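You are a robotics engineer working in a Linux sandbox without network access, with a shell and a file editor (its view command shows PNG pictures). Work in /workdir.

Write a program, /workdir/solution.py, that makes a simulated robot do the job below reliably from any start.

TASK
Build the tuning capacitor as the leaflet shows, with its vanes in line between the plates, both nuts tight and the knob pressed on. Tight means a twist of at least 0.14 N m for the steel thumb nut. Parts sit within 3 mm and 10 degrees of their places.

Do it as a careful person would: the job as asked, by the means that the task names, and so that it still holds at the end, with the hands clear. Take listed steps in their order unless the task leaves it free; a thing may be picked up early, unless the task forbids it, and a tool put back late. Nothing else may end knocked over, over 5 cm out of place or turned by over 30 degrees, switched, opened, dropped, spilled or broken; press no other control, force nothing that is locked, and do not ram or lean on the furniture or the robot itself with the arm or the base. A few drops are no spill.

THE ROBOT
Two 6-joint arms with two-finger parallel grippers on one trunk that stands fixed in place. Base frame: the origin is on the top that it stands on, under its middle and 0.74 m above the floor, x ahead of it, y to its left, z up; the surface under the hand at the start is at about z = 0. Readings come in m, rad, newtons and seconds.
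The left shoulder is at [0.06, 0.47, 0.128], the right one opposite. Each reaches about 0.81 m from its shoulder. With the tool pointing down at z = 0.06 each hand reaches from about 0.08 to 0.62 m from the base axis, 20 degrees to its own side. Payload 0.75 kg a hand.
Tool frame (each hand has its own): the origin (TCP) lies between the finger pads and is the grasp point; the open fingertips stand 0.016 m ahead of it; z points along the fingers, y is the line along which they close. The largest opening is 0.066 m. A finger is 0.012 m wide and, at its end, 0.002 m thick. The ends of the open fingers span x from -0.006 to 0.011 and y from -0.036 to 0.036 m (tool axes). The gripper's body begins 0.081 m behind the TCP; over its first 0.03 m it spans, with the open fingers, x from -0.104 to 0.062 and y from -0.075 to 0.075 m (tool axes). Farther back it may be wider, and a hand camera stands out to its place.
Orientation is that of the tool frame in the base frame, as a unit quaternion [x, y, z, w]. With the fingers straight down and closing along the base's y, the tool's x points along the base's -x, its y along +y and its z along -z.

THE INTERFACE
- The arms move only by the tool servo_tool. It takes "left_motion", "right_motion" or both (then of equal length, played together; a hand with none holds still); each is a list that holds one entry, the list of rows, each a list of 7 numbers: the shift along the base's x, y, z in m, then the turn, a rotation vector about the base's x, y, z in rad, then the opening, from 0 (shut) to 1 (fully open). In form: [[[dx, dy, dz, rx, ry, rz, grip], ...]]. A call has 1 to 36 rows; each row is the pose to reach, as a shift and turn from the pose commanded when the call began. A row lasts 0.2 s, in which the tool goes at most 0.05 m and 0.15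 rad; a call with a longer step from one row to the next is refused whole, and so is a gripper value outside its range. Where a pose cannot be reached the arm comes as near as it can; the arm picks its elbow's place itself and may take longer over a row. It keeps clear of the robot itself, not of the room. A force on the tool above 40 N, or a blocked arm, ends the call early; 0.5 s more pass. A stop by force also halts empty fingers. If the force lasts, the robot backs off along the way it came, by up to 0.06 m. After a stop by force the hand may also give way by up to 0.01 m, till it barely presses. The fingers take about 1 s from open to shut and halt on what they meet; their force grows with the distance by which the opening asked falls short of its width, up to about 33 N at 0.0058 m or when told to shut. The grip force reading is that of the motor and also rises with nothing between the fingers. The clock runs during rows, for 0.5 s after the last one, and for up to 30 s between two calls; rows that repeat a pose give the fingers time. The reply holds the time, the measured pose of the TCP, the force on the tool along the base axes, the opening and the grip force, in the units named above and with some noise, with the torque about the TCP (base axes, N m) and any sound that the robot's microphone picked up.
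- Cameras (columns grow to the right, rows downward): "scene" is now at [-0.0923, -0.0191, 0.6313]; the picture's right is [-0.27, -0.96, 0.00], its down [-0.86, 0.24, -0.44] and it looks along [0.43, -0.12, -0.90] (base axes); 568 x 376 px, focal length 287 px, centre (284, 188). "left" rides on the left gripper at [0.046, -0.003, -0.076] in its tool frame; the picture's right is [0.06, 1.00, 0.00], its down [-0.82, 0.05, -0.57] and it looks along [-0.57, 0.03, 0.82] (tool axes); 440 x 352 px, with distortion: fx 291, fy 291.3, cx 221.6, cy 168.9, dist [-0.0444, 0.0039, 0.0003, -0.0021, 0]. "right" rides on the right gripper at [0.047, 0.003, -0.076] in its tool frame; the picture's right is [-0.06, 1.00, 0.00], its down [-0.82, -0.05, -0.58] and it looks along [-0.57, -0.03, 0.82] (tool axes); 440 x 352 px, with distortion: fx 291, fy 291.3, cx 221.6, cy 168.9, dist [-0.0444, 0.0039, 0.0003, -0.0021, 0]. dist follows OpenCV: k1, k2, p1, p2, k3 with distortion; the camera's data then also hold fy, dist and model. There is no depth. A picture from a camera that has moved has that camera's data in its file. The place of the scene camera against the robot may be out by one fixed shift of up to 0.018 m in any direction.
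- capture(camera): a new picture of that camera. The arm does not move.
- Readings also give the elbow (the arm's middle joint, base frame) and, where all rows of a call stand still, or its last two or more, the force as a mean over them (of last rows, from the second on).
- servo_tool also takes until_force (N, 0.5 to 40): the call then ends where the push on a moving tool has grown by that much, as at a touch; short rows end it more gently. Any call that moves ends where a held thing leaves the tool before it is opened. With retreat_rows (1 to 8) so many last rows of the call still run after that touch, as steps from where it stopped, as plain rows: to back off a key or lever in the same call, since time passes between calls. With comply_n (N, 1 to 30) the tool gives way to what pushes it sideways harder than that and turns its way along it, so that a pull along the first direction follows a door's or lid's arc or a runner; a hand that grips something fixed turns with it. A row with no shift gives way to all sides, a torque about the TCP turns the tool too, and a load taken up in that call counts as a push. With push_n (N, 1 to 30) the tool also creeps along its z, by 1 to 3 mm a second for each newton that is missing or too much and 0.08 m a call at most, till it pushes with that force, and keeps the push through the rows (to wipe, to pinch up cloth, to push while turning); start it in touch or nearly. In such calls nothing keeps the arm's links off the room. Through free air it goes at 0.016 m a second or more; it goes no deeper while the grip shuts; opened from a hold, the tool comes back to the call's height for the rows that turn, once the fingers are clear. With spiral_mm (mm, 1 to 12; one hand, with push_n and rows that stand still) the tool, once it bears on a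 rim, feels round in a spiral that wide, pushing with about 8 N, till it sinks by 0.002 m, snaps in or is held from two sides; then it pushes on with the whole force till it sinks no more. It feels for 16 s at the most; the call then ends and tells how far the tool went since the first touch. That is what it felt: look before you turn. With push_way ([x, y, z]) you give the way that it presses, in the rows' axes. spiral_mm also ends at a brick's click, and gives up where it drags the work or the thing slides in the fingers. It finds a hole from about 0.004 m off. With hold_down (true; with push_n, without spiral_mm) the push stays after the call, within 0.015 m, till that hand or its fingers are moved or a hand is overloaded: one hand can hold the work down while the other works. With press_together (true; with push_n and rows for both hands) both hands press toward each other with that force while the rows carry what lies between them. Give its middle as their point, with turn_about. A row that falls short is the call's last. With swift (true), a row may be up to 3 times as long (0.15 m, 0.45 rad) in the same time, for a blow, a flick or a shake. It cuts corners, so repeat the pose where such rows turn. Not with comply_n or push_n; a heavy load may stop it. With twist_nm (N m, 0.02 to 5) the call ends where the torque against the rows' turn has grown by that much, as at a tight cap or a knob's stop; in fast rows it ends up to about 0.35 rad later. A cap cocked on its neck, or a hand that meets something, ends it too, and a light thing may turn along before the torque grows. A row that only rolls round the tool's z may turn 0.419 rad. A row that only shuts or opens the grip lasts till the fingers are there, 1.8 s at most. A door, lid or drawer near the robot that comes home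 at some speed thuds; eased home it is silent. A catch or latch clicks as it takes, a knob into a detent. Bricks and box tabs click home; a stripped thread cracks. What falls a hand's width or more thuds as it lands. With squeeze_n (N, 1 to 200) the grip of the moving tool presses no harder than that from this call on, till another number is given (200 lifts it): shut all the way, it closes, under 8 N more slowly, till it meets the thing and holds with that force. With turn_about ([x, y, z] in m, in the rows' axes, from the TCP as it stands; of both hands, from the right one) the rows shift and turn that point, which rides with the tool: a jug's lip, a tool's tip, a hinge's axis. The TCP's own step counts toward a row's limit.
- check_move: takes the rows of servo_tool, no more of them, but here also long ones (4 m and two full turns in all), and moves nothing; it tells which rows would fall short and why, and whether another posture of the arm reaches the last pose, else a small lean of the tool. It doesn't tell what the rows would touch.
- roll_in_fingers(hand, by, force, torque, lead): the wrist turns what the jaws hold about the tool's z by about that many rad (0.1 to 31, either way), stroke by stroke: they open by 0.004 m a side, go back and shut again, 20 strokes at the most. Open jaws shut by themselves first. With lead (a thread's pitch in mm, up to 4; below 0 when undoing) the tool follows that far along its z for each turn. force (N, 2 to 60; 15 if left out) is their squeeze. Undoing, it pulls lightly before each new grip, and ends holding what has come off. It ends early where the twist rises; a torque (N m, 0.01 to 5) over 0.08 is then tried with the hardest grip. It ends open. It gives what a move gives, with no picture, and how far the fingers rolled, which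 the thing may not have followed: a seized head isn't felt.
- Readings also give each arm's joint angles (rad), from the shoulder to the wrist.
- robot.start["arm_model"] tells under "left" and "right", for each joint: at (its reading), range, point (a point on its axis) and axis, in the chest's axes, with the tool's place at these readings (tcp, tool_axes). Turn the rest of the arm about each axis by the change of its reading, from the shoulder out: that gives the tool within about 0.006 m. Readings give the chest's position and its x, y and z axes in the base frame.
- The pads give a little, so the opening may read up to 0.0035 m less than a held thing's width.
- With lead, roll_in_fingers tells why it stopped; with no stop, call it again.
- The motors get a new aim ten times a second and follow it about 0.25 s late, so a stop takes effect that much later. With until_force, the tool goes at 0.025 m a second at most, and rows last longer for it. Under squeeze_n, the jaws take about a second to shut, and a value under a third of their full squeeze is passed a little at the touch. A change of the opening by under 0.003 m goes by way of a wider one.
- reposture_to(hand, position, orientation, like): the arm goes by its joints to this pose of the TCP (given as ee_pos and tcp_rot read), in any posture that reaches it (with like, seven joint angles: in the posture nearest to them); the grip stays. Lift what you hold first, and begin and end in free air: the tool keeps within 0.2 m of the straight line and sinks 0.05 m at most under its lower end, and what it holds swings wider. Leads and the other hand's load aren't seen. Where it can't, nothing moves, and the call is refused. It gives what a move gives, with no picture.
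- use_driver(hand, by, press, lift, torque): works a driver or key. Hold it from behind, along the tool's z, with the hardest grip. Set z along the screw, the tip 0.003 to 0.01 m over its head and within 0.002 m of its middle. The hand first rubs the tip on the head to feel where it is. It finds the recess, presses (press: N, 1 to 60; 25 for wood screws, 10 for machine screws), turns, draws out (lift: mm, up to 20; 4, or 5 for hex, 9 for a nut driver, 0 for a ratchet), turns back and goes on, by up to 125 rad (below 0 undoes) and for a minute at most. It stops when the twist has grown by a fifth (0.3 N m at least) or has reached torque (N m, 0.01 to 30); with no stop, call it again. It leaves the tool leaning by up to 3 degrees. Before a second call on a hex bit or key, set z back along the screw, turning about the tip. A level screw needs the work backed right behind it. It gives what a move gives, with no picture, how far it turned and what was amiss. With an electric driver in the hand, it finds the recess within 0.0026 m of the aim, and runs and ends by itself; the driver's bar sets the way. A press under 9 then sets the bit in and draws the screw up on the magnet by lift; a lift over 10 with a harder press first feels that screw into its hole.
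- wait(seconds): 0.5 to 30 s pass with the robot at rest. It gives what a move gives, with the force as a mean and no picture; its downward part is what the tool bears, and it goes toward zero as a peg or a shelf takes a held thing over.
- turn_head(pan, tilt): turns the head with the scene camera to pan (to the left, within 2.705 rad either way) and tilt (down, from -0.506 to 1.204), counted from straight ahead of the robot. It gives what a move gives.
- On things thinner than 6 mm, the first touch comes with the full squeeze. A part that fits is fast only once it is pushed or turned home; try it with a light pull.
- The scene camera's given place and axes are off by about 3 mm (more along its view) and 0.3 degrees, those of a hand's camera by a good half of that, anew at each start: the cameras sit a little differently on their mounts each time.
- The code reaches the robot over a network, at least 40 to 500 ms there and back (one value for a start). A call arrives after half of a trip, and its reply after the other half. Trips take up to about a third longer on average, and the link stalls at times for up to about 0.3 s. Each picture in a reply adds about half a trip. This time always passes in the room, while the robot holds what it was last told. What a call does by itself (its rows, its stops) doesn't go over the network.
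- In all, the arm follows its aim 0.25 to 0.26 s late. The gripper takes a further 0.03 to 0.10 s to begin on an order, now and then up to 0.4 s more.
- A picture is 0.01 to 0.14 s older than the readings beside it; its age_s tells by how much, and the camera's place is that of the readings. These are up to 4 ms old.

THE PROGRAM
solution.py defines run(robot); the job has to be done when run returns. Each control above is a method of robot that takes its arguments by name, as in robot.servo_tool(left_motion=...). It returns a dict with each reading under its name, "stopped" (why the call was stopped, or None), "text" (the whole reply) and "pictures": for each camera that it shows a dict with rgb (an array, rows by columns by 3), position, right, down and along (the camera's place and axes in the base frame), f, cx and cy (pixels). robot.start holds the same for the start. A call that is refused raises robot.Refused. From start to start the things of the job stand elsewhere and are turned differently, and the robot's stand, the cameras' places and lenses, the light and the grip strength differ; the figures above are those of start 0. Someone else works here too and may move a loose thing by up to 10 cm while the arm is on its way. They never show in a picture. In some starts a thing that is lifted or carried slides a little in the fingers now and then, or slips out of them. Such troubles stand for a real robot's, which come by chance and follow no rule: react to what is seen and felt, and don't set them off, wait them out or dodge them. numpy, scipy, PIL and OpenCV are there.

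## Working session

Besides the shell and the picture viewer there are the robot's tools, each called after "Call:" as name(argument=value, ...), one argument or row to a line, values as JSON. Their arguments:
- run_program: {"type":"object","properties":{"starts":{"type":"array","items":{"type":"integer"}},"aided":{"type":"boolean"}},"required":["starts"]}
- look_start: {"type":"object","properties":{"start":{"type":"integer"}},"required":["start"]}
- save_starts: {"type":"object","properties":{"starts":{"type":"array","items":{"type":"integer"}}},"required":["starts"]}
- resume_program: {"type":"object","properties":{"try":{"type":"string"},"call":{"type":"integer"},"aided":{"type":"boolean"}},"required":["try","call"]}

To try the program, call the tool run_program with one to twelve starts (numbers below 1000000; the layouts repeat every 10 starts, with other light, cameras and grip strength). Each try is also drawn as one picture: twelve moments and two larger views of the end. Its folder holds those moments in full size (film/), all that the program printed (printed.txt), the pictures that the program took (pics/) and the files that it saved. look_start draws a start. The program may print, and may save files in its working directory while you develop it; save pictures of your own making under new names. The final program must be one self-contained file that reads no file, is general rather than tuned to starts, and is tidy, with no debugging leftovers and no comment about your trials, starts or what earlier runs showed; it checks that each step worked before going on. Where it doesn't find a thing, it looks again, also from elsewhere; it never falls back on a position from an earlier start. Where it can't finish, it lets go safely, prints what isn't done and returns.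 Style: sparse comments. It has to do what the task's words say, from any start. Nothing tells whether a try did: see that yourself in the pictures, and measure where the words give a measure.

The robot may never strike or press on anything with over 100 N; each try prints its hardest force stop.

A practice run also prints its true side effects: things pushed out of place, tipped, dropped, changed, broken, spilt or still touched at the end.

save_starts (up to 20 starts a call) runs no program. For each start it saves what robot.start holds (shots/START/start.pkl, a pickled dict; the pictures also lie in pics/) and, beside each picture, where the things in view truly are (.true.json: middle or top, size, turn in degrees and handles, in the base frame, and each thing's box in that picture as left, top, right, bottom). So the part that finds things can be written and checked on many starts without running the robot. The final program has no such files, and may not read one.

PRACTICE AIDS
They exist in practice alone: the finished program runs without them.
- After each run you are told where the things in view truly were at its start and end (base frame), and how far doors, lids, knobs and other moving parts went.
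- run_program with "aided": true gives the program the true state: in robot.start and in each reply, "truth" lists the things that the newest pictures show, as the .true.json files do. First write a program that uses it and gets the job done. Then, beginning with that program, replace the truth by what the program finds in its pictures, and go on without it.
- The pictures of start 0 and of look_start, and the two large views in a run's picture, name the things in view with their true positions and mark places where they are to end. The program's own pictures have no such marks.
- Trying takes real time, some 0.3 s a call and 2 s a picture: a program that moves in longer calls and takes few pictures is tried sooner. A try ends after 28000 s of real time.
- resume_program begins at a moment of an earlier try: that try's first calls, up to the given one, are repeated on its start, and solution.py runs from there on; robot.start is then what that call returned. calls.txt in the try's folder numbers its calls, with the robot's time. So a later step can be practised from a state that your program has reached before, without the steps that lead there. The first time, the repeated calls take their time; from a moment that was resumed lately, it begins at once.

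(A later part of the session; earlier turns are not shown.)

```bash
cd /workdir; cat src/60_skills*
```

```text
# ---------------------------------------------------------------- taking parts up and setting them down

def lean_of(tool):
    """How far the fingers point toward where the camera looks."""
    return np.arctan2(-tool[2, 0], -tool[2, 2])


def leans(tool):
    return abs(lean_of(tool)) > 12 * DEG


class Handler(Finder):
    """Chooses grips, picks parts up and watches them in the fingers."""
    STEADY = spread(0.3, 0.15, 0.3, 0.6)
    SLIDING = spread((1.5, 0.3), 4, (1, 5), 1)

    def __init__(self, robot):
        super().__init__(robot)
        self.failed = []

    def opening(self, kind):
        return min(FULL_OPEN, kind.width + (10 if kind.flat else 9) * MM)

    def hand_cost(self, arm, tool, width, room):
        """How awkward a pose of the hand is; None where it cannot be taken."""
        clearance = room.clearance(tool, width)
        if clearance < 0.8 * MM or arm.joints(shift(z=0.025) @ tool) is None:
            return None
        joints = [arm.joints(tool), arm.passing(self.lifted(arm, shift(z=0.02) @ tool))]
        if any(q is None for q in joints):
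            return None
        corners = act(tool, hand_shape(round(width / MM))[0])
        without_motor = corners[:-8]
        inward = np.linalg.norm(without_motor[:, :2] - arm.shoulder[:2], axis=1).min()
        if inward < 0.085:
            return None
        overhang = max(0.0, self.beyond_board(corners[corners[:, 2] < 0.2]).max(initial=0))
        overhang *= 1 + 4 * abs(lean_of(tool))
        stretched = sum(max(0.0, 0.8 - min(q[k] for q in joints)) for k in (2, 4))
        twisted = max(0.0, abs(joints[0][5]) - 2.2)
        cramped = 0.5 * max(0.0, 5 - clearance / MM) + max(0.0, 0.12 - inward) / 0.003
        return cramped + overhang / 0.03 + 5 * stretched + 3 * twisted

    def put_poses(self, arm, seat, in_tool, room):
        """Ways to hold a part over its seat: rows of cost, the seat's pose and the height of letting go."""
        options = []
        blind = lean_of(inv(in_tool)) > 30 * DEG
        for T in [] if blind or seat.stop and leans(inv(in_tool)) else seat.turns():
            for rise in (1 * MM, 4 * MM, 7 * MM):
                tool = self.foot @ shift(z=rise) @ T @ inv(in_tool)
                key = (arm.side, *(tool[:3] * 400).round().ravel())
                if key not in room.known:
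                    room.known[key] = self.hand_cost(arm, tool, seat.kind.width + 6 * MM, room)
                if room.known[key] is not None:
                    askew = abs(wrap(yaw_of(inv(self.foot) @ tool @ DOWN)))
                    options.append((room.known[key] + 0.8 * askew + rise / 0.005, T, max(seat.stop, T[2, 3] + rise)))
        return sorted(options, key=lambda option: option[0])

    def clutter(self, view, item, tool):
        """How much the picture shows of other things where the fingertips would land."""
        half = self.opening(item.kind) / 2
        pad = [(x * MM, side * (half + y * MM), 0.0165)
               for x in range(-5, 11) for y in range(-2, 6) for side in (1, -1)]
        uv = view.project(act(tool, pad))
        own = cv2.convexHull(np.float32(view.project(act(item.T, item.kind.standing.corners()))))
        uv = uv[view.sees(uv) & [cv2.pointPolygonTest(own, tuple(p), True) < -2.5 for p in uv.tolist()]]
        u, v = np.rint(uv).astype(int).T + 80
        return 8 * np.max([m[v, u] for m in view.edge_maps()], 0).clip(0.25).sum() / len(pad) - 2 * len(uv) / len(pad)

    def grips(self, item, arms, room, view=None):
        """Rows of cost, arm and grip (in the part's axes) for the ways to take hold of a part."""
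        kind, options = item.kind, []
        for grip in kind.grips:
            penalty = 5 * (kind is kind.upright and leans(grip))
            if penalty and any(cost < penalty for cost, _, _ in options):
                continue
            tips = act(item.T @ grip, hand_shape(round(self.opening(kind) / MM))[0])
            tips = tips[tips[:, 2] < tips[:, 2].min() + 0.012]
            depth = max(self.grounds(tip, 4 * MM)[0] - tip[2] for tip in tips)
            grip = shift(z=np.clip(depth + 1.2 * MM, 0, 6.5 * MM)) @ grip
            tool = item.T @ grip
            failures = sum(np.all(np.abs(gap(tool, T)) < [0.006] * 3 + [0.4] * 3) for T in self.failed)
            for arm in arms if failures < 2 else ():
                cost = self.hand_cost(arm, tool, self.opening(kind), room)
                if cost is not None:
                    cost += 0.3 * abs(arm.joints(tool)[5] - (arm.q[5] if view else 0)) + (arm.side == 'left')
                    if view is not None and not kind.flat:
                        cost += 3 * self.clutter(view, item, tool)
                    options.append((cost + penalty + 4 * failures, arm, grip))
        return options

    def best(self, item, options):
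        for _, arm, grip in sorted(options, key=lambda option: option[0])[:16]:
            if self.possible(arm, item.T @ grip):
                return arm, grip
        return None

    def plan(self, item, seat, arms, view=None):
        """The best arm and grip for taking a part straight to its seat, or None."""
        if item.kind not in (seat.kind, FALLEN_SHAFT):
            return None
        room, options = self.room(item), []
        for cost, arm, grip in self.grips(item, arms, room, view):
            puts = self.put_poses(arm, seat, inv(grip) @ item.kind.rest, room)
            if puts:
                options.append((cost + puts[0][0], arm, grip))
        return self.best(item, options)

    def put_lean(self, item, grip):
        """The lean at which a part taken with this grip is set down, and what it then lacks of standing upright."""
        lean = lean_of(grip)
        if item.kind in (item.kind.upright, FALLEN_SHAFT):
            return lean, 0.0
        put = 0.0 if abs(lean) < 0.1 else -35 * DEG if lean > 0 else 50 * DEG
        return put, np.pi / 2 - abs(lean - put)

    def plan_relay(self, item, arms, view=None):
        """The best arm and grip for setting a part down elsewhere, upright if that can be."""
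        if item.kind is SHAFT:
            return None
        return self.best(item, [(cost + 6 * self.put_lean(item, grip)[1], arm, grip)
                                for cost, arm, grip in self.grips(item, arms, self.room(item), view)])

    def clear_height(self, poses, width, room):
        """The least rise at which the hand can pass through these poses."""
        between = [pose(A[:3, :3], A[:3, 3] + t * (B - A)[:3, 3])
                   for A, B in zip(poses, poses[1:]) for t in np.linspace(0, 1, 5)]
        for rise in np.arange(0, 0.12, 0.008):
            if min(room.clearance(shift(z=rise) @ T, width) for T in between) > 7 * MM:
                return rise
        return None

    def refine(self, view, item, doubt):
        item.cov = item.cov + spread(doubt, 0.8 * doubt, 0.1, 0.1)
        model = item.kind.standing.behind(self.assembly(), item.T)
        found = search(view, model, inv(view.T) @ item.T, item.cov, 6)
        if found.score > 0.42:
            item.T, item.cov = view.T @ found.T, found.cov
        return found.score > 0.42 or item.kind is FALLEN_SHAFT

    def approach(self, arm, item, grip):
        """Looks at a part from two places above; returns it as they show it, with the last picture."""
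        self.items.remove(item)
        seen = first = None
        heading = yaw_of(item.T @ grip @ DOWN)
        if item.kind is FALLEN_SHAFT:
            toward = np.arctan2(*(item.place - arm.shoulder[:2])[::-1])
            heading = toward + wrap(heading + np.pi / 2 - toward, np.pi)
        for view in islice(self.glances(arm, item.place, 0.06 + item.kind.radius / 3, heading), 3):
            found = seen and self.confirm(view, seen, first)
            if found:
                self.note([found])
                return found, view
            seen = min(self.sighted(view, item.kind.upright, item.T[:2, 3], 0.035), default=None,
                       key=lambda seen: np.linalg.norm(seen.place - item.place) / 0.05 - seen.score)
            first = view
        self.misses.append(item)
        return None, None

    def hover_over(self, arm, item, grip):
        """Measures a part from two places near by and ends above it; returns whether it is still there."""
        kind, room = item.kind, self.room(item)
        above = shift(z=kind.height + 0.012 - act(grip, hand_shape(66)[0])[:, 2].min()) @ grip
        for back in (0.015, 0.0) if kind.flat else (-0.022, 0.022, 0.0):
            near = above @ shift(back)
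            rise = self.clear_height([item.T @ near, item.T @ above], FULL_OPEN, room)
            if rise is not None and self.possible(arm, shift(z=rise) @ item.T @ near):
                self.travel(arm, shift(z=rise) @ item.T @ near, grip=FULL_OPEN)
                if not self.refine(arm.look(), item, 0.25 + 2 * abs(lean_of(grip))):
                    return False
                self.go(arm, shift(z=rise) @ item.T @ above)
                return self.refine(arm.look(), item, 0.25)
        self.travel(arm, self.lifted(arm, item.T @ above), grip=self.opening(kind))
        return True

    def grasp(self, arm, item, grip):
        """Closes the fingers on a part and lifts it."""
        if not self.hover_over(arm, item, grip):
            return False
        kind, tips, tool = item.kind, [TIPS[:3, 3]], item.T @ grip
        overlap = kind.height - act(grip, hand_shape(66)[0])[:, 2].min()
        over = shift(z=0.03 if kind is SHAFT else overlap + 0.004) @ tool
        if arm.tool()[2, 3] - over[2, 3] > 0.012:
            self.go(arm, arm.tool(), grip=self.opening(kind), rest=2)
        self.go(arm, over, grip=self.opening(kind), rest=2)
        arm.settle(over, tips, 1.0 * MM)
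        for _ in range(2):
            self.go(arm, tool, speed=0.05, contact=overlap < 2.5 * MM)
            short = arm.tool()[2, 3] - tool[2, 3] > 4.5 * MM
            if not short or arm.push > 9:
                break
        if short:
            return False
        if overlap < 2.5 * MM:
            self.go(arm, shift(z=-3.5 * MM) @ tool, speed=0.03, contact=True)
        else:
            arm.settle(tool, tips, 1.2 * MM, 3)
        if not self.close_on(arm, item, grip):
            return False
        self.items.remove(item)
        if kind is SHAFT:
            self.fixtures.append((HOLDER, item.T))
            self.go(arm, shift(z=0.035) @ arm.tool(), speed=0.08)
        self.go(arm, self.lifted(arm, arm.tool()))
        return True

    def close_on(self, arm, item, grip):
        arm.jaws(0, squeeze_n=200)
        if abs(arm.width + 1.5 * MM - item.kind.width) > 3.5 * MM:
            return False
        arm.held = Item(item.kind, inv(arm.tool()) @ item.T)
        arm.held.T[1, 3] = inv(grip)[1, 3]
        arm.held.origin = item.T
        self.regard(arm, spread(0.8, 0.25, 0.5, 2 if item.kind.period else 0.1))
        return True

    def regard(self, arm, cov=STEADY):
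        """Looks how the part lies in the fingers; returns the picture with that part masked."""
        view, held = arm.look(), arm.held
        prior = arm.hand @ held.T
        rods = [(s, T) for s, T in self.assembly() if s in RODS or s in dict(SHAFT.model.solids)]
        model = held.kind.model.behind(rods, view.T @ prior)
        found = search(view, model, prior, cov, 2)
        pads = inv(held.T) @ TIPS @ shift(z=-4 * MM)
        sliding = adjoint(pads) @ self.SLIDING @ adjoint(pads).T + self.STEADY
        angles = (0, -2.5, 2.5, -5, 5, -8, 8, -12, 12) if held.kind.flat or held.kind is SHAFT else (0,)
        slid = search(view, model, prior, sliding, 30, [pads @ pitch(a * DEG) @ inv(pads) for a in angles], 4)
        points = shown_edges(model, prior)[:, :3]
        moved = np.linalg.norm(view.px(act(slid.T, points)) - view.px(act(prior, points)), axis=1)
        if moved.max(initial=0) > 3 and slid.score > 0.45 and slid.merit > found.merit + 0.06:
            found = slid
        held.T, held.score = inv(arm.hand) @ found.T, found.score
        view.hide_solids(held.kind.model.at(view.T @ found.T), 3)
        held.view = view
        return view

    def let_go(self, arm, width):
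        arm.jaws(width)
        arm.held = None
        self.go(arm, self.lifted(arm, arm.tool()))

    def set_down(self, arm, tool):
        held = arm.held
        self.travel(arm, shift(z=0.025) @ tool)
        self.go(arm, shift(z=0.006) @ tool, speed=0.08)
        arm.settle(shift(z=0.006) @ tool, [TIPS[:3, 3]], 1.5 * MM, 3)
        self.go(arm, tool, speed=0.03, contact=True)
        self.let_go(arm, self.opening(held.kind))

    def relay(self, arm, item, grip, seat):
        """Sets the held part down where it can be taken for its seat."""
        room, lean, held = self.room(), self.put_lean(item, grip)[0], arm.held
        hand = hand_shape(round(self.opening(held.kind) / MM))[0]
        kind = FALLEN_SHAFT if seat.kind is SHAFT else seat.kind
        for place, level, heading in self.resting_places(item):
            options = []
            for yaw in np.arange(24) * 15 * DEG:
                tool = pointing_down(0, 0, 0, yaw, lean)
                if heading is not None:
                    tool = spin(wrap(heading - yaw_of(tool @ held.T), np.pi)) @ tool
                lowest = act(tool @ held.T, held.kind.model.corners())[:, 2].min() - level
                lowest = min(lowest, act(tool, hand)[:, 2].min() - MM - self.grounds(place)[0])
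                tool = shift(*(place - act(tool @ held.T, held.kind.middle)[:2]), -lowest) @ tool
                cost = self.hand_cost(arm, tool, self.opening(held.kind), room)
                if cost is not None and not any(np.abs(tool - other).max() < 0.05 for _, other in options):
                    options.append((cost + 0.3 * np.abs(arm.joints(tool) - arm.q).sum(), tool))
            for _, tool in sorted(options, key=lambda option: option[0])[:6 if kind.period else 1]:
                T = shift(*place, level) @ spin(yaw_of(tool @ held.T)) @ shift(*-kind.middle[:2])
                moved = Item(kind, T, spread(4, 1, 0.2, 0.1), 1.0)
                if self.plan(moved, seat, self.arms) and self.possible(arm, tool):
                    self.set_down(arm, tool)
                    self.items.append(moved)
                    return
        raise Trouble(f'there is no room to set the {seat.kind.name} down')

    def choose(self, seat):
        """A part for this seat, with the arm and the grip that suit it; one that may lie on others goes first."""
        def missed(item):
            return sum(item.matches(miss, 0.012) for miss in self.misses)

        def doubt(item):
            out = self.beyond_board(item.place)[0]
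            off_board = np.clip(out / 0.01, 0, 1) + (out > 0.13)
            return 3 * missed(item) + off_board - round(item.score, 1) - np.sign(seat.T[1, 3]) * item.place[1]

        items = sorted((item for item in self.items if item.kind.upright is seat.kind and missed(item) < 2), key=doubt)
        strays = [item for item in items
                  if item.kind.flat and not any(item.matches(home, 0.015) for home in self.homes)]
        for group in (strays, items):
            for direct in (True, False):
                for item in group:
                    choice = self.plan(item, seat, self.arms) if direct else self.plan_relay(item, self.arms)
                    if choice:
                        return (item, *choice)
        return None

    def pick(self, seat, last):
        """Takes up a part for this seat, searching round its last place if need be; returns the arm that holds it."""
        looks = None
        for _ in range(12):
            while (chosen := self.choose(seat)) is None:
                looks = looks or self.comb(seat.kind, last)
                next(looks)
            item, arm, grip = chosen
            last = item.place
            item, view = self.approach(arm, item, grip)
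            if item is not None:
                direct = self.plan(item, seat, [arm], view) or self.plan(item, seat, self.arms)
                choice = direct or self.plan_relay(item, [arm], view) or self.plan_relay(item, self.arms)
                if choice is None:
                    self.misses.append(item)
                    continue
                arm, grip = choice
                self.failed.append(item.T @ grip)
                if not self.grasp(arm, item, grip):
                    self.items.remove(item)
                    self.let_go(arm, max(arm.width, self.opening(seat.kind)))
                elif direct:
                    self.failed.pop()
                    held = arm.held
                    held.kind, held.T, held.origin = seat.kind, held.T @ held.kind.rest, item.T @ held.kind.rest
                    return arm
                else:
                    self.failed.pop()
                    self.relay(arm, item, grip, seat)
            self.survey()
        raise Stuck(f'no {seat.kind.name} could be picked up')
```

```bash
cd /workdir; cat src/70_build*; cat dev/hooks.py dev/full.py dev/drop.py dev/t_all.py
```

```text
# ---------------------------------------------------------------- building

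class Builder(Handler):
    """Puts each part into its seat and checks it there."""
    NUDGES = [(0, 0, 0), (0, 0, 0), (1, 0, 4), (-1, 0, -4), (0, 1, 8), (0, -1, -8),
              (1.5, 1.5, 13), (-1.5, -1.5, -13), (1.5, -1.5, 19), (-1.5, 1.5, -19)]
    STROKE = 2.5
    TIGHT, ENOUGH = 0.21, 0.17

    def holding_at(self, arm, place, z):
        """The tool's pose that has the held part at this height over its place."""
        return self.foot @ shift(z=z - place[2, 3]) @ place @ inv(arm.held.T)

    def height(self, arm, seat):
        return act(inv(self.foot) @ arm.tool() @ arm.held.T, seat.holes)[:, 2].max()

    def way_in(self, arm, seat):
        options = self.put_poses(arm, seat, arm.held.T, self.room())
        if not options:
            raise Trouble(f'the {seat.kind.name} lies askew in the fingers')
        return options[0][1:]

    def sight_posts(self, arm, seat):
        """Measures the foot from a place near the seat from which the held part hides little of it."""
        goal = self.lifted(arm, self.holding_at(arm, self.way_in(arm, seat)[0], seat.entries[0] + 0.022))
        model, mask = self.foot_model(), arm.held.view

        def shown(tool):
            T = arm.hand @ inv(tool) @ self.foot
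            E = shown_edges(model, T)
            seen = across(mask, T, E)[2]
            return min(seen.sum(), 100) + 2 * min(30, (seen & (E[:, 2] > 0.08)).sum()) - apart(tool, goal) / 0.002

        places = [goal] + [shift(x, y) @ goal for r in (0.03, 0.05) for x, y in ring(0, 0, r, 8)]
        for tool in islice((T for T in sorted(places, key=shown, reverse=True) if self.possible(arm, T)), 3):
            self.travel(arm, tool)
            if self.calibration.update(self.regard(arm), model):
                return True
        return False

    def hover(self, arm, seat):
        """Brings the held part over its rods; returns its place and the height at which to let go."""
        if not self.sight_posts(arm, seat):
            self.scene()
            if not self.sight_posts(arm, seat):
                raise Trouble('the foot is not to be seen where it stood')
        place, end = self.way_in(arm, seat)
        goal = self.holding_at(arm, place, seat.entries[0] + 0.011)
        self.go(arm, *self.way(arm, goal), speed=0.15)
        self.calibration.update(self.regard(arm), self.foot_model())
        return place, end

    def lower(self, arm, seat, place, end):
        """Lowers the held part step by step; where it catches, it is raised and tried a little aside."""
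        top, stride = seat.entries[0], 0.014 if len(seat.holes) > 1 else 0.022
        z, nudge = min(top + 0.003, self.height(arm, seat)), 0
        for _ in range(30):
            if z <= end:
                return
            x, y, yaw = self.NUDGES[nudge]
            nudged = place @ shift(x * MM, y * MM) @ spin(yaw * DEG * (seat.kind is VANE and z < top))
            if z > top:
                arm.settle(self.holding_at(arm, nudged, z), act(arm.held.T, seat.holes), 0.5 * MM, 5)
            ahead = [entry - 0.007 if z < entry + 0.005 else entry + 0.003 for entry in seat.entries if entry < z]
            target = max([end, z - stride] + ahead)
            self.go(arm, self.holding_at(arm, nudged, target), speed=0.05, contact=True)
            self.regard(arm)
            z = self.height(arm, seat)
            if z - target < (3 if arm.push > 11 else 6.2) * MM:
                z, nudge = target, 0
                continue
            nudge += 1
            if nudge == len(self.NUDGES):
                break
            z = top + 0.003 if z > top - 0.003 else z + 0.003
            self.go(arm, self.holding_at(arm, place, z), speed=0.05, contact=True)
            self.calibration.update(self.regard(arm), self.foot_model())
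        raise Trouble(f'the {seat.kind.name} does not go down')

    def grip_nut(self, arm, seat, place):
        """Opens, turns the wrist back and takes the nut squarely; returns how high it stands over its seat."""
        arm.jaws(self.opening(NUT))
        arm.held = None
        arm.roll(-self.STROKE - arm.wrist)
        found = self.find_on_rods(arm.look(), seat, place, 0.33)
        if found is None:
            raise Trouble('the nut is not to be seen on its post')
        goal = self.foot @ pointing_down(*place[:2, 3], found[2, 3] + 0.022, yaw_of(inv(self.foot) @ arm.tool() @ DOWN))
        arm.settle(goal, [(0, 0, 0.012)], 0.7 * MM, 4)
        arm.jaws(0, squeeze_n=200)
        if arm.width < NUT.width - 4.5 * MM:
            raise Trouble('the fingers missed the nut')
        return found[2, 3] - place[2, 3]

    def tighten(self, arm, friction):
        """Turns the seated nut on in small steps; returns the most twist that it took, less the wrist's friction."""
        start, twists, most = arm.tool()[:3, 3], [0.0, 0.0], 0.0
        while most < self.TIGHT and arm.wrist < 2.9 and len(twists) < 42:
            arm.roll(0.035)
            twists.append(arm.twist - friction)
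            slid = np.linalg.norm(arm.tool()[:3, 3] - start) > 3 * MM
            if slid or len(twists) > 12 and np.mean(twists[-8:]) < 0.03:
                break
            most = max(most, np.mean(twists[-3:]))
        return most

    def screw(self, arm, seat, place):
        """Runs the nut down stroke by stroke, bearing on it as far as the grip allows so that the foot stays put."""
        idle, twists = [0.06], []
        for _ in range(22):
            rise = self.grip_nut(arm, seat, place)
            light = np.clip(0.6 * (arm.squeeze - 14), 2, 12)
            arm.bear(10 if rise > 3 * MM else min(10, light))
            if arm.roll(self.STROKE - arm.wrist, step=0.155, twist_nm=0.08):
                idle.append(arm.twist)
            elif rise < 2.5 * MM:
                arm.bear(light)
                twists.append(self.tighten(arm, max(0.04, np.median(idle))))
            arm.bear(0)
            if max(twists, default=0) >= (self.TIGHT if len(twists) < 4 else self.ENOUGH):
                return
        raise Trouble('the nut does not come tight')

    def press(self, arm):
        """Presses the knob harder and harder till it snaps on."""
        arm.held.origin = None
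        for force in (8, 11, 14, 17, 20, 24, 28):
            arm.bear(force)
            if arm.reply.get('heard'):
                break
        arm.bear(10)
        arm.bear(0)

    def find_on_rods(self, view, seat, place, least=0.5):
        """The part's pose on its rods, in the foot's axes, as this picture shows it; or None."""
        self.calibration.update(view, self.foot_model().behind(seat.kind.model.at(place)))

        def trial(z, yaw=0.0):
            T = shift(z=z) @ place @ spin(yaw)
            model = seat.kind.model.behind(Model(RODS).solids + self.stack(), T)
            cov = spread(0.4, 1.5, 1.0, 4 if seat.kind.period else 0.1)
            return z, fit(view, model, inv(view.T) @ self.foot @ T, cov, reaches=(3, 2, 1.5))

        trials = [trial(z) for z in np.arange(0, seat.entries[0] - place[2, 3] + 0.002, 0.003)]
        if seat.kind is VANE:
            z = max(trials, key=lambda row: row[1].merit)[0]
            trials += [trial(z, yaw * DEG) for yaw in range(-42, 43, 6)]
        found = max(trials, key=lambda row: row[1].merit)[1]
        return inv(self.foot) @ view.T @ found.T if found.score > least and found.count > 15 else None

    def inspect(self, arm, seat, place):
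        """Looks for the part on its rods, from several sides if need be."""
        for view in islice(self.glances(arm, (self.foot @ place)[:2, 3], 0.055, yaw_of(arm.tool() @ DOWN)), 6):
            found = self.find_on_rods(view, seat, place)
            if found is not None:
                return found
        return None

    def regrip(self, arm, seat, found):
        """Takes hold again of a part that is on its rods; returns the arm."""
        item = Item(seat.kind, self.foot @ found)
        choice = self.plan(item, seat, [arm]) or self.plan(item, seat, self.arms)
        if not choice:
            raise Trouble(f'the {seat.kind.name} hangs out of reach')
        arm, grip = choice
        over = shift(z=0.02) @ item.T @ grip
        self.travel(arm, over, grip=self.opening(seat.kind))
        arm.settle(over, [TIPS[:3, 3]], 1.0 * MM)
        self.go(arm, item.T @ grip, speed=0.06)
        arm.settle(item.T @ grip, [TIPS[:3, 3]], 0.8 * MM, 3)
        if not self.close_on(arm, item, grip):
            raise Trouble(f'the {seat.kind.name} could not be taken hold of')
        arm.held.origin = None
        return arm

    def unload(self):
        """Gets both hands empty and clear; a loose part is put back where it was taken."""
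        for arm in self.arms:
            held = arm.held
            if held and held.origin is not None and arm.width > held.kind.width - 6 * MM:
                try:
                    self.go(arm, self.lifted(arm, arm.tool()), speed=0.08)
                    self.regard(arm)
                    self.set_down(arm, held.origin @ inv(held.T))
                except Trouble as trouble:
                    print(trouble)
            if arm.held or arm.tool()[2, 3] < self.CEILING:
                self.let_go(arm, max(arm.width, held.kind.width if held else 0) + 8 * MM)

    def install(self, seat):
        """Takes a part to its seat, and after a mishap goes on with what is found; returns the arm."""
        arm, place, found, last = self.arms[1], seat.T, None, self.foot[:2, 3]
        for _ in range(6):
            done, on_rods = False, found is not None
            try:
                if on_rods:
                    arm, end = self.regrip(arm, seat, found), max(seat.stop, place[2, 3] + MM)
                else:
                    arm = self.pick(seat, last)
                    place, end = self.hover(arm, seat)
                on_rods = True
                self.lower(arm, seat, place, end)
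                if seat.kind is NUT:
                    self.screw(arm, seat, place)
                if seat.kind is KNOB:
                    self.press(arm)
                self.let_go(arm, seat.kind.width + 8 * MM)
                done = True
            except Trouble as trouble:
                print(trouble)
                arm = next((other for other in self.arms if other.held), arm)
            last = arm.tool()[:2, 3]
            self.unload()
            self.calibration.P = self.calibration.loosened(*((1, 0.7) if seat.stop else (0.15, 0.1)))
            found = self.inspect(arm, seat, place) if on_rods else None
            if found is None:
                self.survey()
                self.seek(seat.kind, last)
            elif found[2, 3] < place[2, 3] + 2.5 * MM and (done or not seat.stop):
                self.built.append(Item(seat.kind, place))
                return arm
        raise Stuck(f'the {seat.kind.name} does not stay in its place')

    def vane_angle(self, view):
        """How far the vanes are turned out from between the plates, or None if the picture does not show it."""
        axle = shift(BUSH[0] * MM, BUSH[1] * MM)
        model = Model([(s, shift(z=T[2, 3])) for s, T in self.stack() if s is HALF_DISC])
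        rest, cov = [(s, T) for s, T in self.stack() if s is not HALF_DISC], spread(0.5, 0.5, 0.2, 3)
        fits = [fit(view, model.behind(rest, T), inv(view.T) @ self.foot @ T, cov, reaches=(3, 2, 1.5))
                for T in (axle @ spin(angle * DEG) for angle in range(-44, 45, 4))]
        found = max(fits, key=lambda found: found.merit)
        return yaw_of(inv(self.foot) @ view.T @ found.T) if found.score > 0.65 and found.count > 15 else None

    def look_at_vanes(self, arm, knob):
        for view in self.glances(arm, (self.foot @ knob.T)[:2, 3], 0.06, yaw_of(self.foot)):
            self.calibration.update(view, self.foot_model())
            angle = self.vane_angle(view)
            if angle is not None:
                return angle
        raise Stuck('the vanes are not to be seen between the plates')

    def line_up(self, arm, knob):
        """Turns the vanes by the knob till they lie between the plates."""
        for tolerance in (3, 4, 6):
            angle = self.look_at_vanes(arm, knob)
            if abs(angle) < tolerance * DEG:
                return
            arm = self.regrip(arm, knob, knob.T)
            for _ in range(4):
                arm.roll(angle, step=0.1)
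                angle = self.vane_angle(self.regard(arm)) or 0.0
                if abs(angle) < DEG or abs(arm.wrist + angle) > self.STROKE:
                    break
            self.let_go(arm, KNOB.width + 8 * MM)
        if abs(self.look_at_vanes(arm, knob)) > 8 * DEG:
            raise Stuck('the vanes do not stay in line')

    def build(self):
        self.prepare()
        while self.todo:
            seat = self.todo[0]
            arm = self.install(seat)
            self.todo.pop(0)
            self.items = [item for item in self.items if any(item.kind.upright is later.kind for later in self.todo)]
        self.line_up(arm, seat)

    def withdraw(self):
        self.unload()
        for arm in self.arms:
            self.park(arm)


def run(robot):
    builder = Builder(robot)
    try:
        builder.build()
        print('The capacitor is built.')
    except Exception as trouble:
        missing = ', '.join(seat.kind.name for seat in builder.todo) or 'lining up the vanes'
        print(f'Stopped because {trouble}. Not done: {missing}.')
    try:
        builder.withdraw()
    except (Trouble, robot.Refused) as trouble:
        print(f'The hands are not parked because {trouble}.')
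import pickle, time, sys, traceback
DEV = dict(views=[], moves=[], T0=time.time(), calls=0, t=0, marks=[])
np.set_printoptions(precision=2, suppress=True, linewidth=200)
def say(*a): print('[%d %ds]' % (DEV['calls'], DEV['t']), *a)
def _wrap_robot(robot):
    class W:
        Refused = robot.Refused
        start = robot.start
        def __getattr__(self, name):
            f = getattr(robot, name)
            def g(**kw):
                DEV['calls'] += 1
                r = f(**kw)
                DEV['t'] = r.get('t', DEV.get('t'))
                if r.get('truth'): DEV['truth'] = r['truth']
                if name not in ('capture', 'check_move'): DEV.setdefault('raw', []).append(dict(call=DEV['calls'], name=name, kw=kw, tag=DEV.get('tag'), r={k: v for k, v in r.items() if k not in ('pictures', 'text', 'truth')}))
                extra = [l for l in r['text'].split('\n') if any(w in l for w in ('sound', 'heard', 'click', 'thud', 'crack'))]
                if r.get('stopped') or extra: say('!!', name, r.get('stopped'), extra)
                if name == 'check_move' and 'short' in r['text']: say('check', r['text'][:110])
                if name == 'capture' and kw['camera'] == 'scene': DEV['scene_truth'] = r.get('truth')
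                return r
            return g
    return W()
def _keep(v, arm):
    v.rec = dict(png=cv2.imencode('.png', v.rgb)[1], f=v.f, c=v.c, dist=v.dist, T=v.T, call=DEV['calls'], tag=DEV.get('tag'), fits=[], side='scene', hand=None, id=len(DEV['views']), truth=DEV.get('truth'))
    if arm: v.rec.update(q=v.q, side=arm.side, width=v.width, hand=arm.hand, balance=arm.balance, held=arm.held and (arm.held.kind.name, arm.held.T))
    DEV['views'].append(v.rec); DEV['view'] = v
def _hook(cls, name):
    def deco(g):
        f = getattr(cls, name)
        setattr(cls, name, lambda self, *a, **k: g(f, self, *a, **k))
    return deco
def _mark(view, label, model, T, score):
    if hasattr(view, 'rec'):
        E = shown_edges(model, T); uv, _, ok = across(view, T, E)
        view.rec['fits'].append(dict(label=label, T=T, score=score, uv=np.float32(uv[ok])))
def _it(i): return '%s(%d,%d,%d,%.2f)' % (i.kind.name, *i.T[:3, 3] * 1e3, i.score)
@_hook(Arm, 'look')
def _(f, self):
    v = f(self); _keep(v, self)
    return v
@_hook(Finder, 'overview')
def _(f, self):
    v = f(self); _keep(v, None)
    if self.first_view is not None: v.rec['T'] = self.first_view.T
    return v
@_hook(Finder, 'scene')
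def _(f, self):
    foot = self.foot; v = f(self); say('scene v%d' % v.rec['id'], '' if foot is self.foot else 'NOTE foot re-found, moved %s' % (log6(inv(foot) @ self.foot) * 1e3)); return v
@_hook(Finder, 'find_leaflet')
def _(f, self, view):
    f(self, view); view.rec['T'] = view.T; say('board', log6(self.board) * 1e3, 'foot', log6(self.foot) * 1e3, 'leaflet', [T[:3, 3] * 1e3 for s, T in self.fixtures[3:]])
@_hook(Arm, 'follow')
def _(f, self, path, *a, **kw):
    q0, aim0 = self.q, self.aim
    r = f(self, path, *a, **kw)
    F = np.array(self.reply[self.side + '_wrist_force'])
    if len(path):
        miss = gap(self.tool(path[-1]), self.tool())
        DEV['moves'].append(dict(side=self.side, q0=q0, aim0=aim0, path=np.array(path), q=self.q, aim=self.aim, miss=miss, F=F, call=DEV['calls'], tag=DEV.get('tag'), kw=kw))
        if kw.get('contact') or np.abs(miss[:3]).max() > .005: say('   move z %.1f miss' % (self.tool()[2, 3] * 1e3), miss * 1e3, 'F', F)
    else: say('   jaws %.1f' % (self.width * 1e3), 'force', self.reply[self.side + '_gripper_force'])
    return r
@_hook(Arm, 'settle')
def _(f, self, goal, points, *a, **k):
    n = DEV['calls']; f(self, goal, points, *a, **k)
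    say('   settle n=%d miss %.2f dz %.1f' % (DEV['calls'] - n, self.miss(goal, points) * 1e3, (self.tool()[2, 3] - goal[2, 3]) * 1e3))
@_hook(Arm, 'bear')
def _(f, self, force):
    r = f(self, force); say('   bear %d z %.1f' % (force, self.tool()[2, 3] * 1e3), 'F', np.array(self.reply[self.side + '_wrist_force'])); return r
_search = search
def search(*a, **k):
    DEV['found'] = _search(*a, **k); DEV['searches'] = DEV.get('searches', 0) + 1; return DEV['found']
@_hook(Calibration, 'update')
def _(f, self, view, model, *a, **k):
    before = inv(view.arm.camera(view.q)) @ self.foot; foot = self.foot; view.rec.setdefault('cal', []).append(dict(foot=foot, prior=before, P=self.P, errors=view.arm.errors, mount=view.arm.mount))
    r = f(self, view, model, *a, **k); F = DEV['found']; _mark(view, 'foot', model, F.T, F.score); view.rec['T'] = view.T; view.rec['foot'] = self.foot
    by = log6(inv(foot) @ self.foot) * 1e3
    say('  cal v%d' % view.rec['id'], r, '%.2f n%d cost %.1f' % (F.score, F.count, F.cost), 'top moved', (act(inv(before) @ F.T, [0.011, 0, .115]) - [0.011, 0, .115]) * 1e3, 'NOTE foot by %s' % by if DEV.get('tag') and np.abs(by / [1, 1, 1, 15, 15, 15]).max() > 1.2 else '')
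    return r
@_hook(Handler, 'refine')
def _(f, self, view, item, *a):
    T0 = item.T; r = f(self, view, item, *a); F = DEV['found']; _mark(view, item.kind.name, item.kind.standing, F.T, F.score)
    say('  refine v%d' % view.rec['id'], '%.2f n%d' % (F.score, F.count), item.T[:3, 3] * 1e3, 'by', log6(inv(T0) @ item.T) * 1e3)
    return r
@_hook(Finder, 'sighted')
def _(f, self, view, kind, centre, radius):
    r = f(self, view, kind, centre, radius)
    for i in r: _mark(view, i.kind.name, i.kind.standing, inv(view.T) @ i.T, i.score)
    if view.rec['side'] != 'scene': say('  sighted v%d' % view.rec['id'], *map(_it, r))
    return r
@_hook(Finder, 'confirm')
def _(f, self, view, item, eye):
    r = f(self, view, item, eye); F = DEV['found']; _mark(view, item.kind.name, item.kind.standing, F.T, F.score)
    say('  confirm v%d %.2f z %.1f' % (view.rec['id'], F.score, (view.T @ F.T)[2, 3] * 1e3), r and _it(r) + ' tilt %.1f' % (tilt_of(r.T) / DEG), '' if r else 'NOTE unconfirmed'); return r
@_hook(Finder, 'seek')
def _(f, self, kind, place):
    say('NOTE seek', kind.name, place * 1e3); return f(self, kind, place)
@_hook(Handler, 'approach')
def _(f, self, arm, item, grip):
    r, view = f(self, arm, item, grip)
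    say('  approach v%d' % DEV['view'].rec['id'], arm.side, item.T[:3, 3] * 1e3, r and (r.kind.name, round(r.score, 2), r.T[:3, 3] * 1e3, round(yaw_of(r.T) / DEG)))
    return r, view
@_hook(Handler, 'grasp')
def _(f, self, arm, item, grip):
    T = item.T @ grip; say('  grasp', arm.side, _it(item), 'yaw', round(yaw_of(T @ DOWN) / DEG), 'lean', round(lean_of(T) / DEG))
    r = f(self, arm, item, grip)
    if not r: say('NOTE grasp failed')
    return r
@_hook(Handler, 'regard')
def _(f, self, arm, *a, **k):
    T0 = arm.held.T; view = f(self, arm, *a, **k); h = arm.held
    if h:
        free = view.free; view.free = np.ones_like(free); _mark(view, 'held', h.kind.model, arm.hand @ h.T, h.score); view.free = free
        say('  held v%d %.2f w%.1f' % (view.rec['id'], h.score, arm.width * 1e3), 'at', h.T[:3, 3] * 1e3, 'by', gap(T0, h.T) * 1e3, 'in foot', (inv(self.foot) @ arm.tool() @ h.T)[:3, 3] * 1e3)
    return view
@_hook(Finder, 'survey')
def _(f, self, *a, **k):
    f(self, *a, **k); say('survey v%d' % self.plan_view.rec['id'], *map(_it, self.items))
    if DEV.get('scene_truth'): say('truth', *['%s(%d,%d,%d|%d,%d)' % (t['name'].split()[-1], *np.array(t['centre']) * 1e3, t['yaw'], t['tilt']) for t in DEV['scene_truth'] if 'centre' in t and 'yaw' in t])
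_fit = fit
def fit(*a, **k):
    r = _fit(*a, **k); DEV.setdefault('fits', []).append((r, a[1])); del DEV['fits'][:-60]; return r
@_hook(Builder, 'find_on_rods')
def _(f, self, v, seat, place, *a, **k):
    DEV['fits'] = []; r = f(self, v, seat, place, *a, **k)
    F, model = max([x for x in DEV['fits'] if x[1].solids[0][0] is seat.kind.model.solids[0][0]], key=lambda x: x[0].merit)
    _mark(v, 'held', model, F.T, F.score)
    say('  INSPECT v%d %.2f n%d' % (v.rec['id'], F.score, F.count), None if r is None else log6(inv(place) @ r) * 1e3)
    return r
@_hook(Builder, 'vane_angle')
def _(f, self, v):
    DEV['fits'] = []; r = f(self, v)
    F, model = max(DEV['fits'], key=lambda x: x[0].merit); _mark(v, 'held', model, F.T, F.score)
    say('  NOTE VANES v%d %.2f n%d' % (v.rec['id'], F.score, F.count), r and round(r / DEG, 1)); return r
@_hook(Builder, 'hover')
def _(f, self, arm, seat):
    r = f(self, arm, seat); say('  hover', arm.side, 'end %.1f' % (r[1] * 1e3), 'yaw', round(yaw_of(arm.tool() @ DOWN) / DEG), 'q', arm.q); return r
@_hook(Builder, 'tighten')
def _(f, self, arm, friction):
    r = f(self, arm, friction); say('  NOTE tighten', r, 'friction %.3f twist %.3f' % (friction, arm.twist)); return r
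@_hook(Builder, 'regrip')
def _(f, self, arm, seat, found):
    say('NOTE regrip', log6(inv(seat.T) @ found) * 1e3); return f(self, arm, seat, found)
@_hook(Handler, 'relay')
def _(f, self, arm, item, grip, seat):
    say('  RELAY', arm.side, item.kind.name, 'lean', round(lean_of(grip) / DEG)); f(self, arm, item, grip, seat); say('  relayed to', self.items[-1].T[:3, 3] * 1e3)
@_hook(Arm, 'roll')
def _(f, self, angle, *a, **k):
    r = f(self, angle, *a, **k); say('   roll %.2f -> q6 %.3f aim %.3f' % (angle, self.q[5], self.aim[5]), 'M', np.array(self.reply[self.side + '_torque']), 'F', np.array(self.reply[self.side + '_wrist_force']), 'w %.1f' % (self.width * 1e3), self.tool()[:3, 3] * 1e3); return r
_KINDS = {k.name: k for k in Finder.KINDS + list(LYING.values())}
def checkpoint(h, **extra):
    it = lambda i: i and (i.kind.name, i.T, i.cov, i.score, getattr(i, 'origin', None))
    arms = [dict({k: v for k, v in a.__dict__.items() if k not in ('robot', 'reply', 'held', 'chain')}, chain=a.chain.__dict__, held=it(a.held)) for a in h.arms]
    st = dict(arms=arms, foot=h.foot, P=h.calibration.P, board=h.board, eye=h.first_view.T, failed=h.failed, todo=len(h.todo), plan=h.plan_view.rec['id'], planT=h.plan_view.T, extra=extra,
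              fixtures=[('holder' if s is HOLDER else 'leaflet', T) for s, T in h.fixtures[3:]], **{k: [it(i) for i in getattr(h, k)] for k in ('items', 'built', 'homes', 'misses')})
    DEV.setdefault('states', {})[DEV['calls']] = st; say('CHECKPOINT', DEV['calls'])
def restore(robot, st):
    h = Builder.__new__(Builder); h.robot = robot; h.arms = []
    def it(r):
        if not r: return None
        i = Item(_KINDS[r[0]], r[1], r[2], r[3]); i.origin = r[4]; return i
    for d in st['arms']:
        a = Arm.__new__(Arm); a.__dict__.update(d); a.robot = robot; a.chain = Chain.__new__(Chain); a.chain.__dict__.update(d['chain']); a.held = it(d['held']); h.arms.append(a)
    h.calibration = Calibration(h.arms, st['foot']); h.calibration.P = st['P']; h.board, h.failed = st['board'], list(st['failed'])
    for k in ('items', 'built', 'homes', 'misses'): setattr(h, k, [it(r) for r in st[k]])
    h.fixtures = MAST.at(np.eye(4)) + [(HOLDER if n == 'holder' else LEAFLET.model.solids[0][0], T) for n, T in st['fixtures']]; h.todo = seats()[20 - st['todo']:]
    d, T = st['plan_rec'], st['planT']
    h.plan_view = View(dict(rgb=cv2.imdecode(d['png'], 1), f=d['f'][0], fy=d['f'][1], cx=d['c'][0] + .5, cy=d['c'][1] + .5, dist=d['dist'], right=T[:3, 0], down=T[:3, 1], along=T[:3, 2], position=T[:3, 3])); _keep(h.plan_view, None); h.first_view = h.plan_view
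    for a in h.arms: a.read(robot.start) if a.side + '_joint angles' in robot.start else None
    return h, st['extra']
@_hook(Builder, 'install')
def _(f, self, seat):
    DEV['tag'] = seat.kind.name; DEV['step'] = 20 - len(self.todo); say('STEP', DEV['step'], seat.kind.name); checkpoint(self); return f(self, seat)
@_hook(Builder, 'line_up')
def _(f, self, arm, seat):
    DEV['tag'] = 'line up'; say('STEP 20 line'); checkpoint(self); return f(self, arm, seat)
def dump(**extra):
    DEV.update(extra)
    pickle.dump({k: v for k, v in DEV.items() if k not in ('view', 'found', 'fits')}, open('log.pkl', 'wb'))
def run(robot):
    robot = _wrap_robot(robot)
    h = Builder(robot)
    try:
        try: h.build(); print('BUILT')
        except Exception: traceback.print_exc(file=sys.stdout)
        h.withdraw()
    except Exception: traceback.print_exc(file=sys.stdout)
    finally: dump(); print('real', time.time() - DEV['T0'], 'cpu', time.process_time()); print('-' * 1500)
INJ = dict(done=set(), rng=np.random.default_rng(int(abs(time.time() * 1e6)) % 2**31))
@_hook(Handler, 'grasp')
def _(f, self, arm, item, grip):
    r = f(self, arm, item, grip)
    key = DEV['step']
    if r and key in INJ['steps'] and key not in INJ['done']:
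        INJ['done'].add(key); rng = INJ['rng']
        d = rng.normal(0, 1, 2) * INJ['aside']; T = shift(*d) @ arm.tool() @ spin(rng.normal() * INJ['aside'] * 8)
        if INJ['aside'] and self.possible(arm, T): self.go(arm, T)
        say('NOTE INJECT drop', item.kind.name, (arm.tool() @ arm.held.T)[:3, 3] * 1e3)
        arm.jaws(min(.066, arm.width + .02)); arm.jaws(0)
        self.go(arm, arm.tool())
    return r
def pick_only(h, seat, step):
    DEV['tag'] = seat.kind.name; DEV['step'] = step; say('STEP', step, seat.kind.name)
    last = h.foot[:2, 3]
    for _ in range(4):
        arm = h.arms[1]
        try: h.pick(seat, last); print('PICKED', seat.kind.name); h.unload(); return
        except Trouble as t: print(t); arm = next((o for o in h.arms if o.held), arm)
        last = arm.tool()[:2, 3]; h.unload(); h.survey(); h.seek(seat.kind, last)
def drive(robot, plan):
    robot = _wrap_robot(robot)
    h = Builder(robot)
    try:
        try: h.prepare(); plan(h); print('PLAN DONE')
        except Exception: traceback.print_exc(file=sys.stdout)
        h.withdraw(); h.survey()
    except Exception: traceback.print_exc(file=sys.stdout)
    finally: dump(); print('real', time.time() - DEV['T0'], 'cpu', time.process_time()); print('-' * 1500)
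def install_next(h):
    h.install(h.todo[0]); h.todo.pop(0)
    h.items = [item for item in h.items if any(item.kind.upright is later.kind for later in h.todo)]
_seek = Finder.seek
def _limited(self, *a):
    DEV['seeks'] = DEV.get('seeks', {}); n = DEV['seeks'][DEV['step']] = DEV['seeks'].get(DEV['step'], 0) + 1
    if n > 8 and DEV['step'] == 0: raise Stuck('dev: too many seeks')
    return _seek(self, *a)
Finder.seek = _limited
def run(robot):
    INJ.update(steps={0, 1, 2, 3, 16, 17, 19}, aside=INJ['rng'].choice([0, .01, .02]))
    print('aside', INJ['aside'])
    def plan(h):
        S = seats()
        for step in (0, 1, 2, 3, 19, 17, 16):
            try:
                if step == 0: install_next(h)
                else: pick_only(h, S[step], step)
            except Exception:
                print('NOTE FAILED step', step); traceback.print_exc(file=sys.stdout, limit=-3)
                try: h.unload()
                except Exception: pass
    drive(robot, plan)
```

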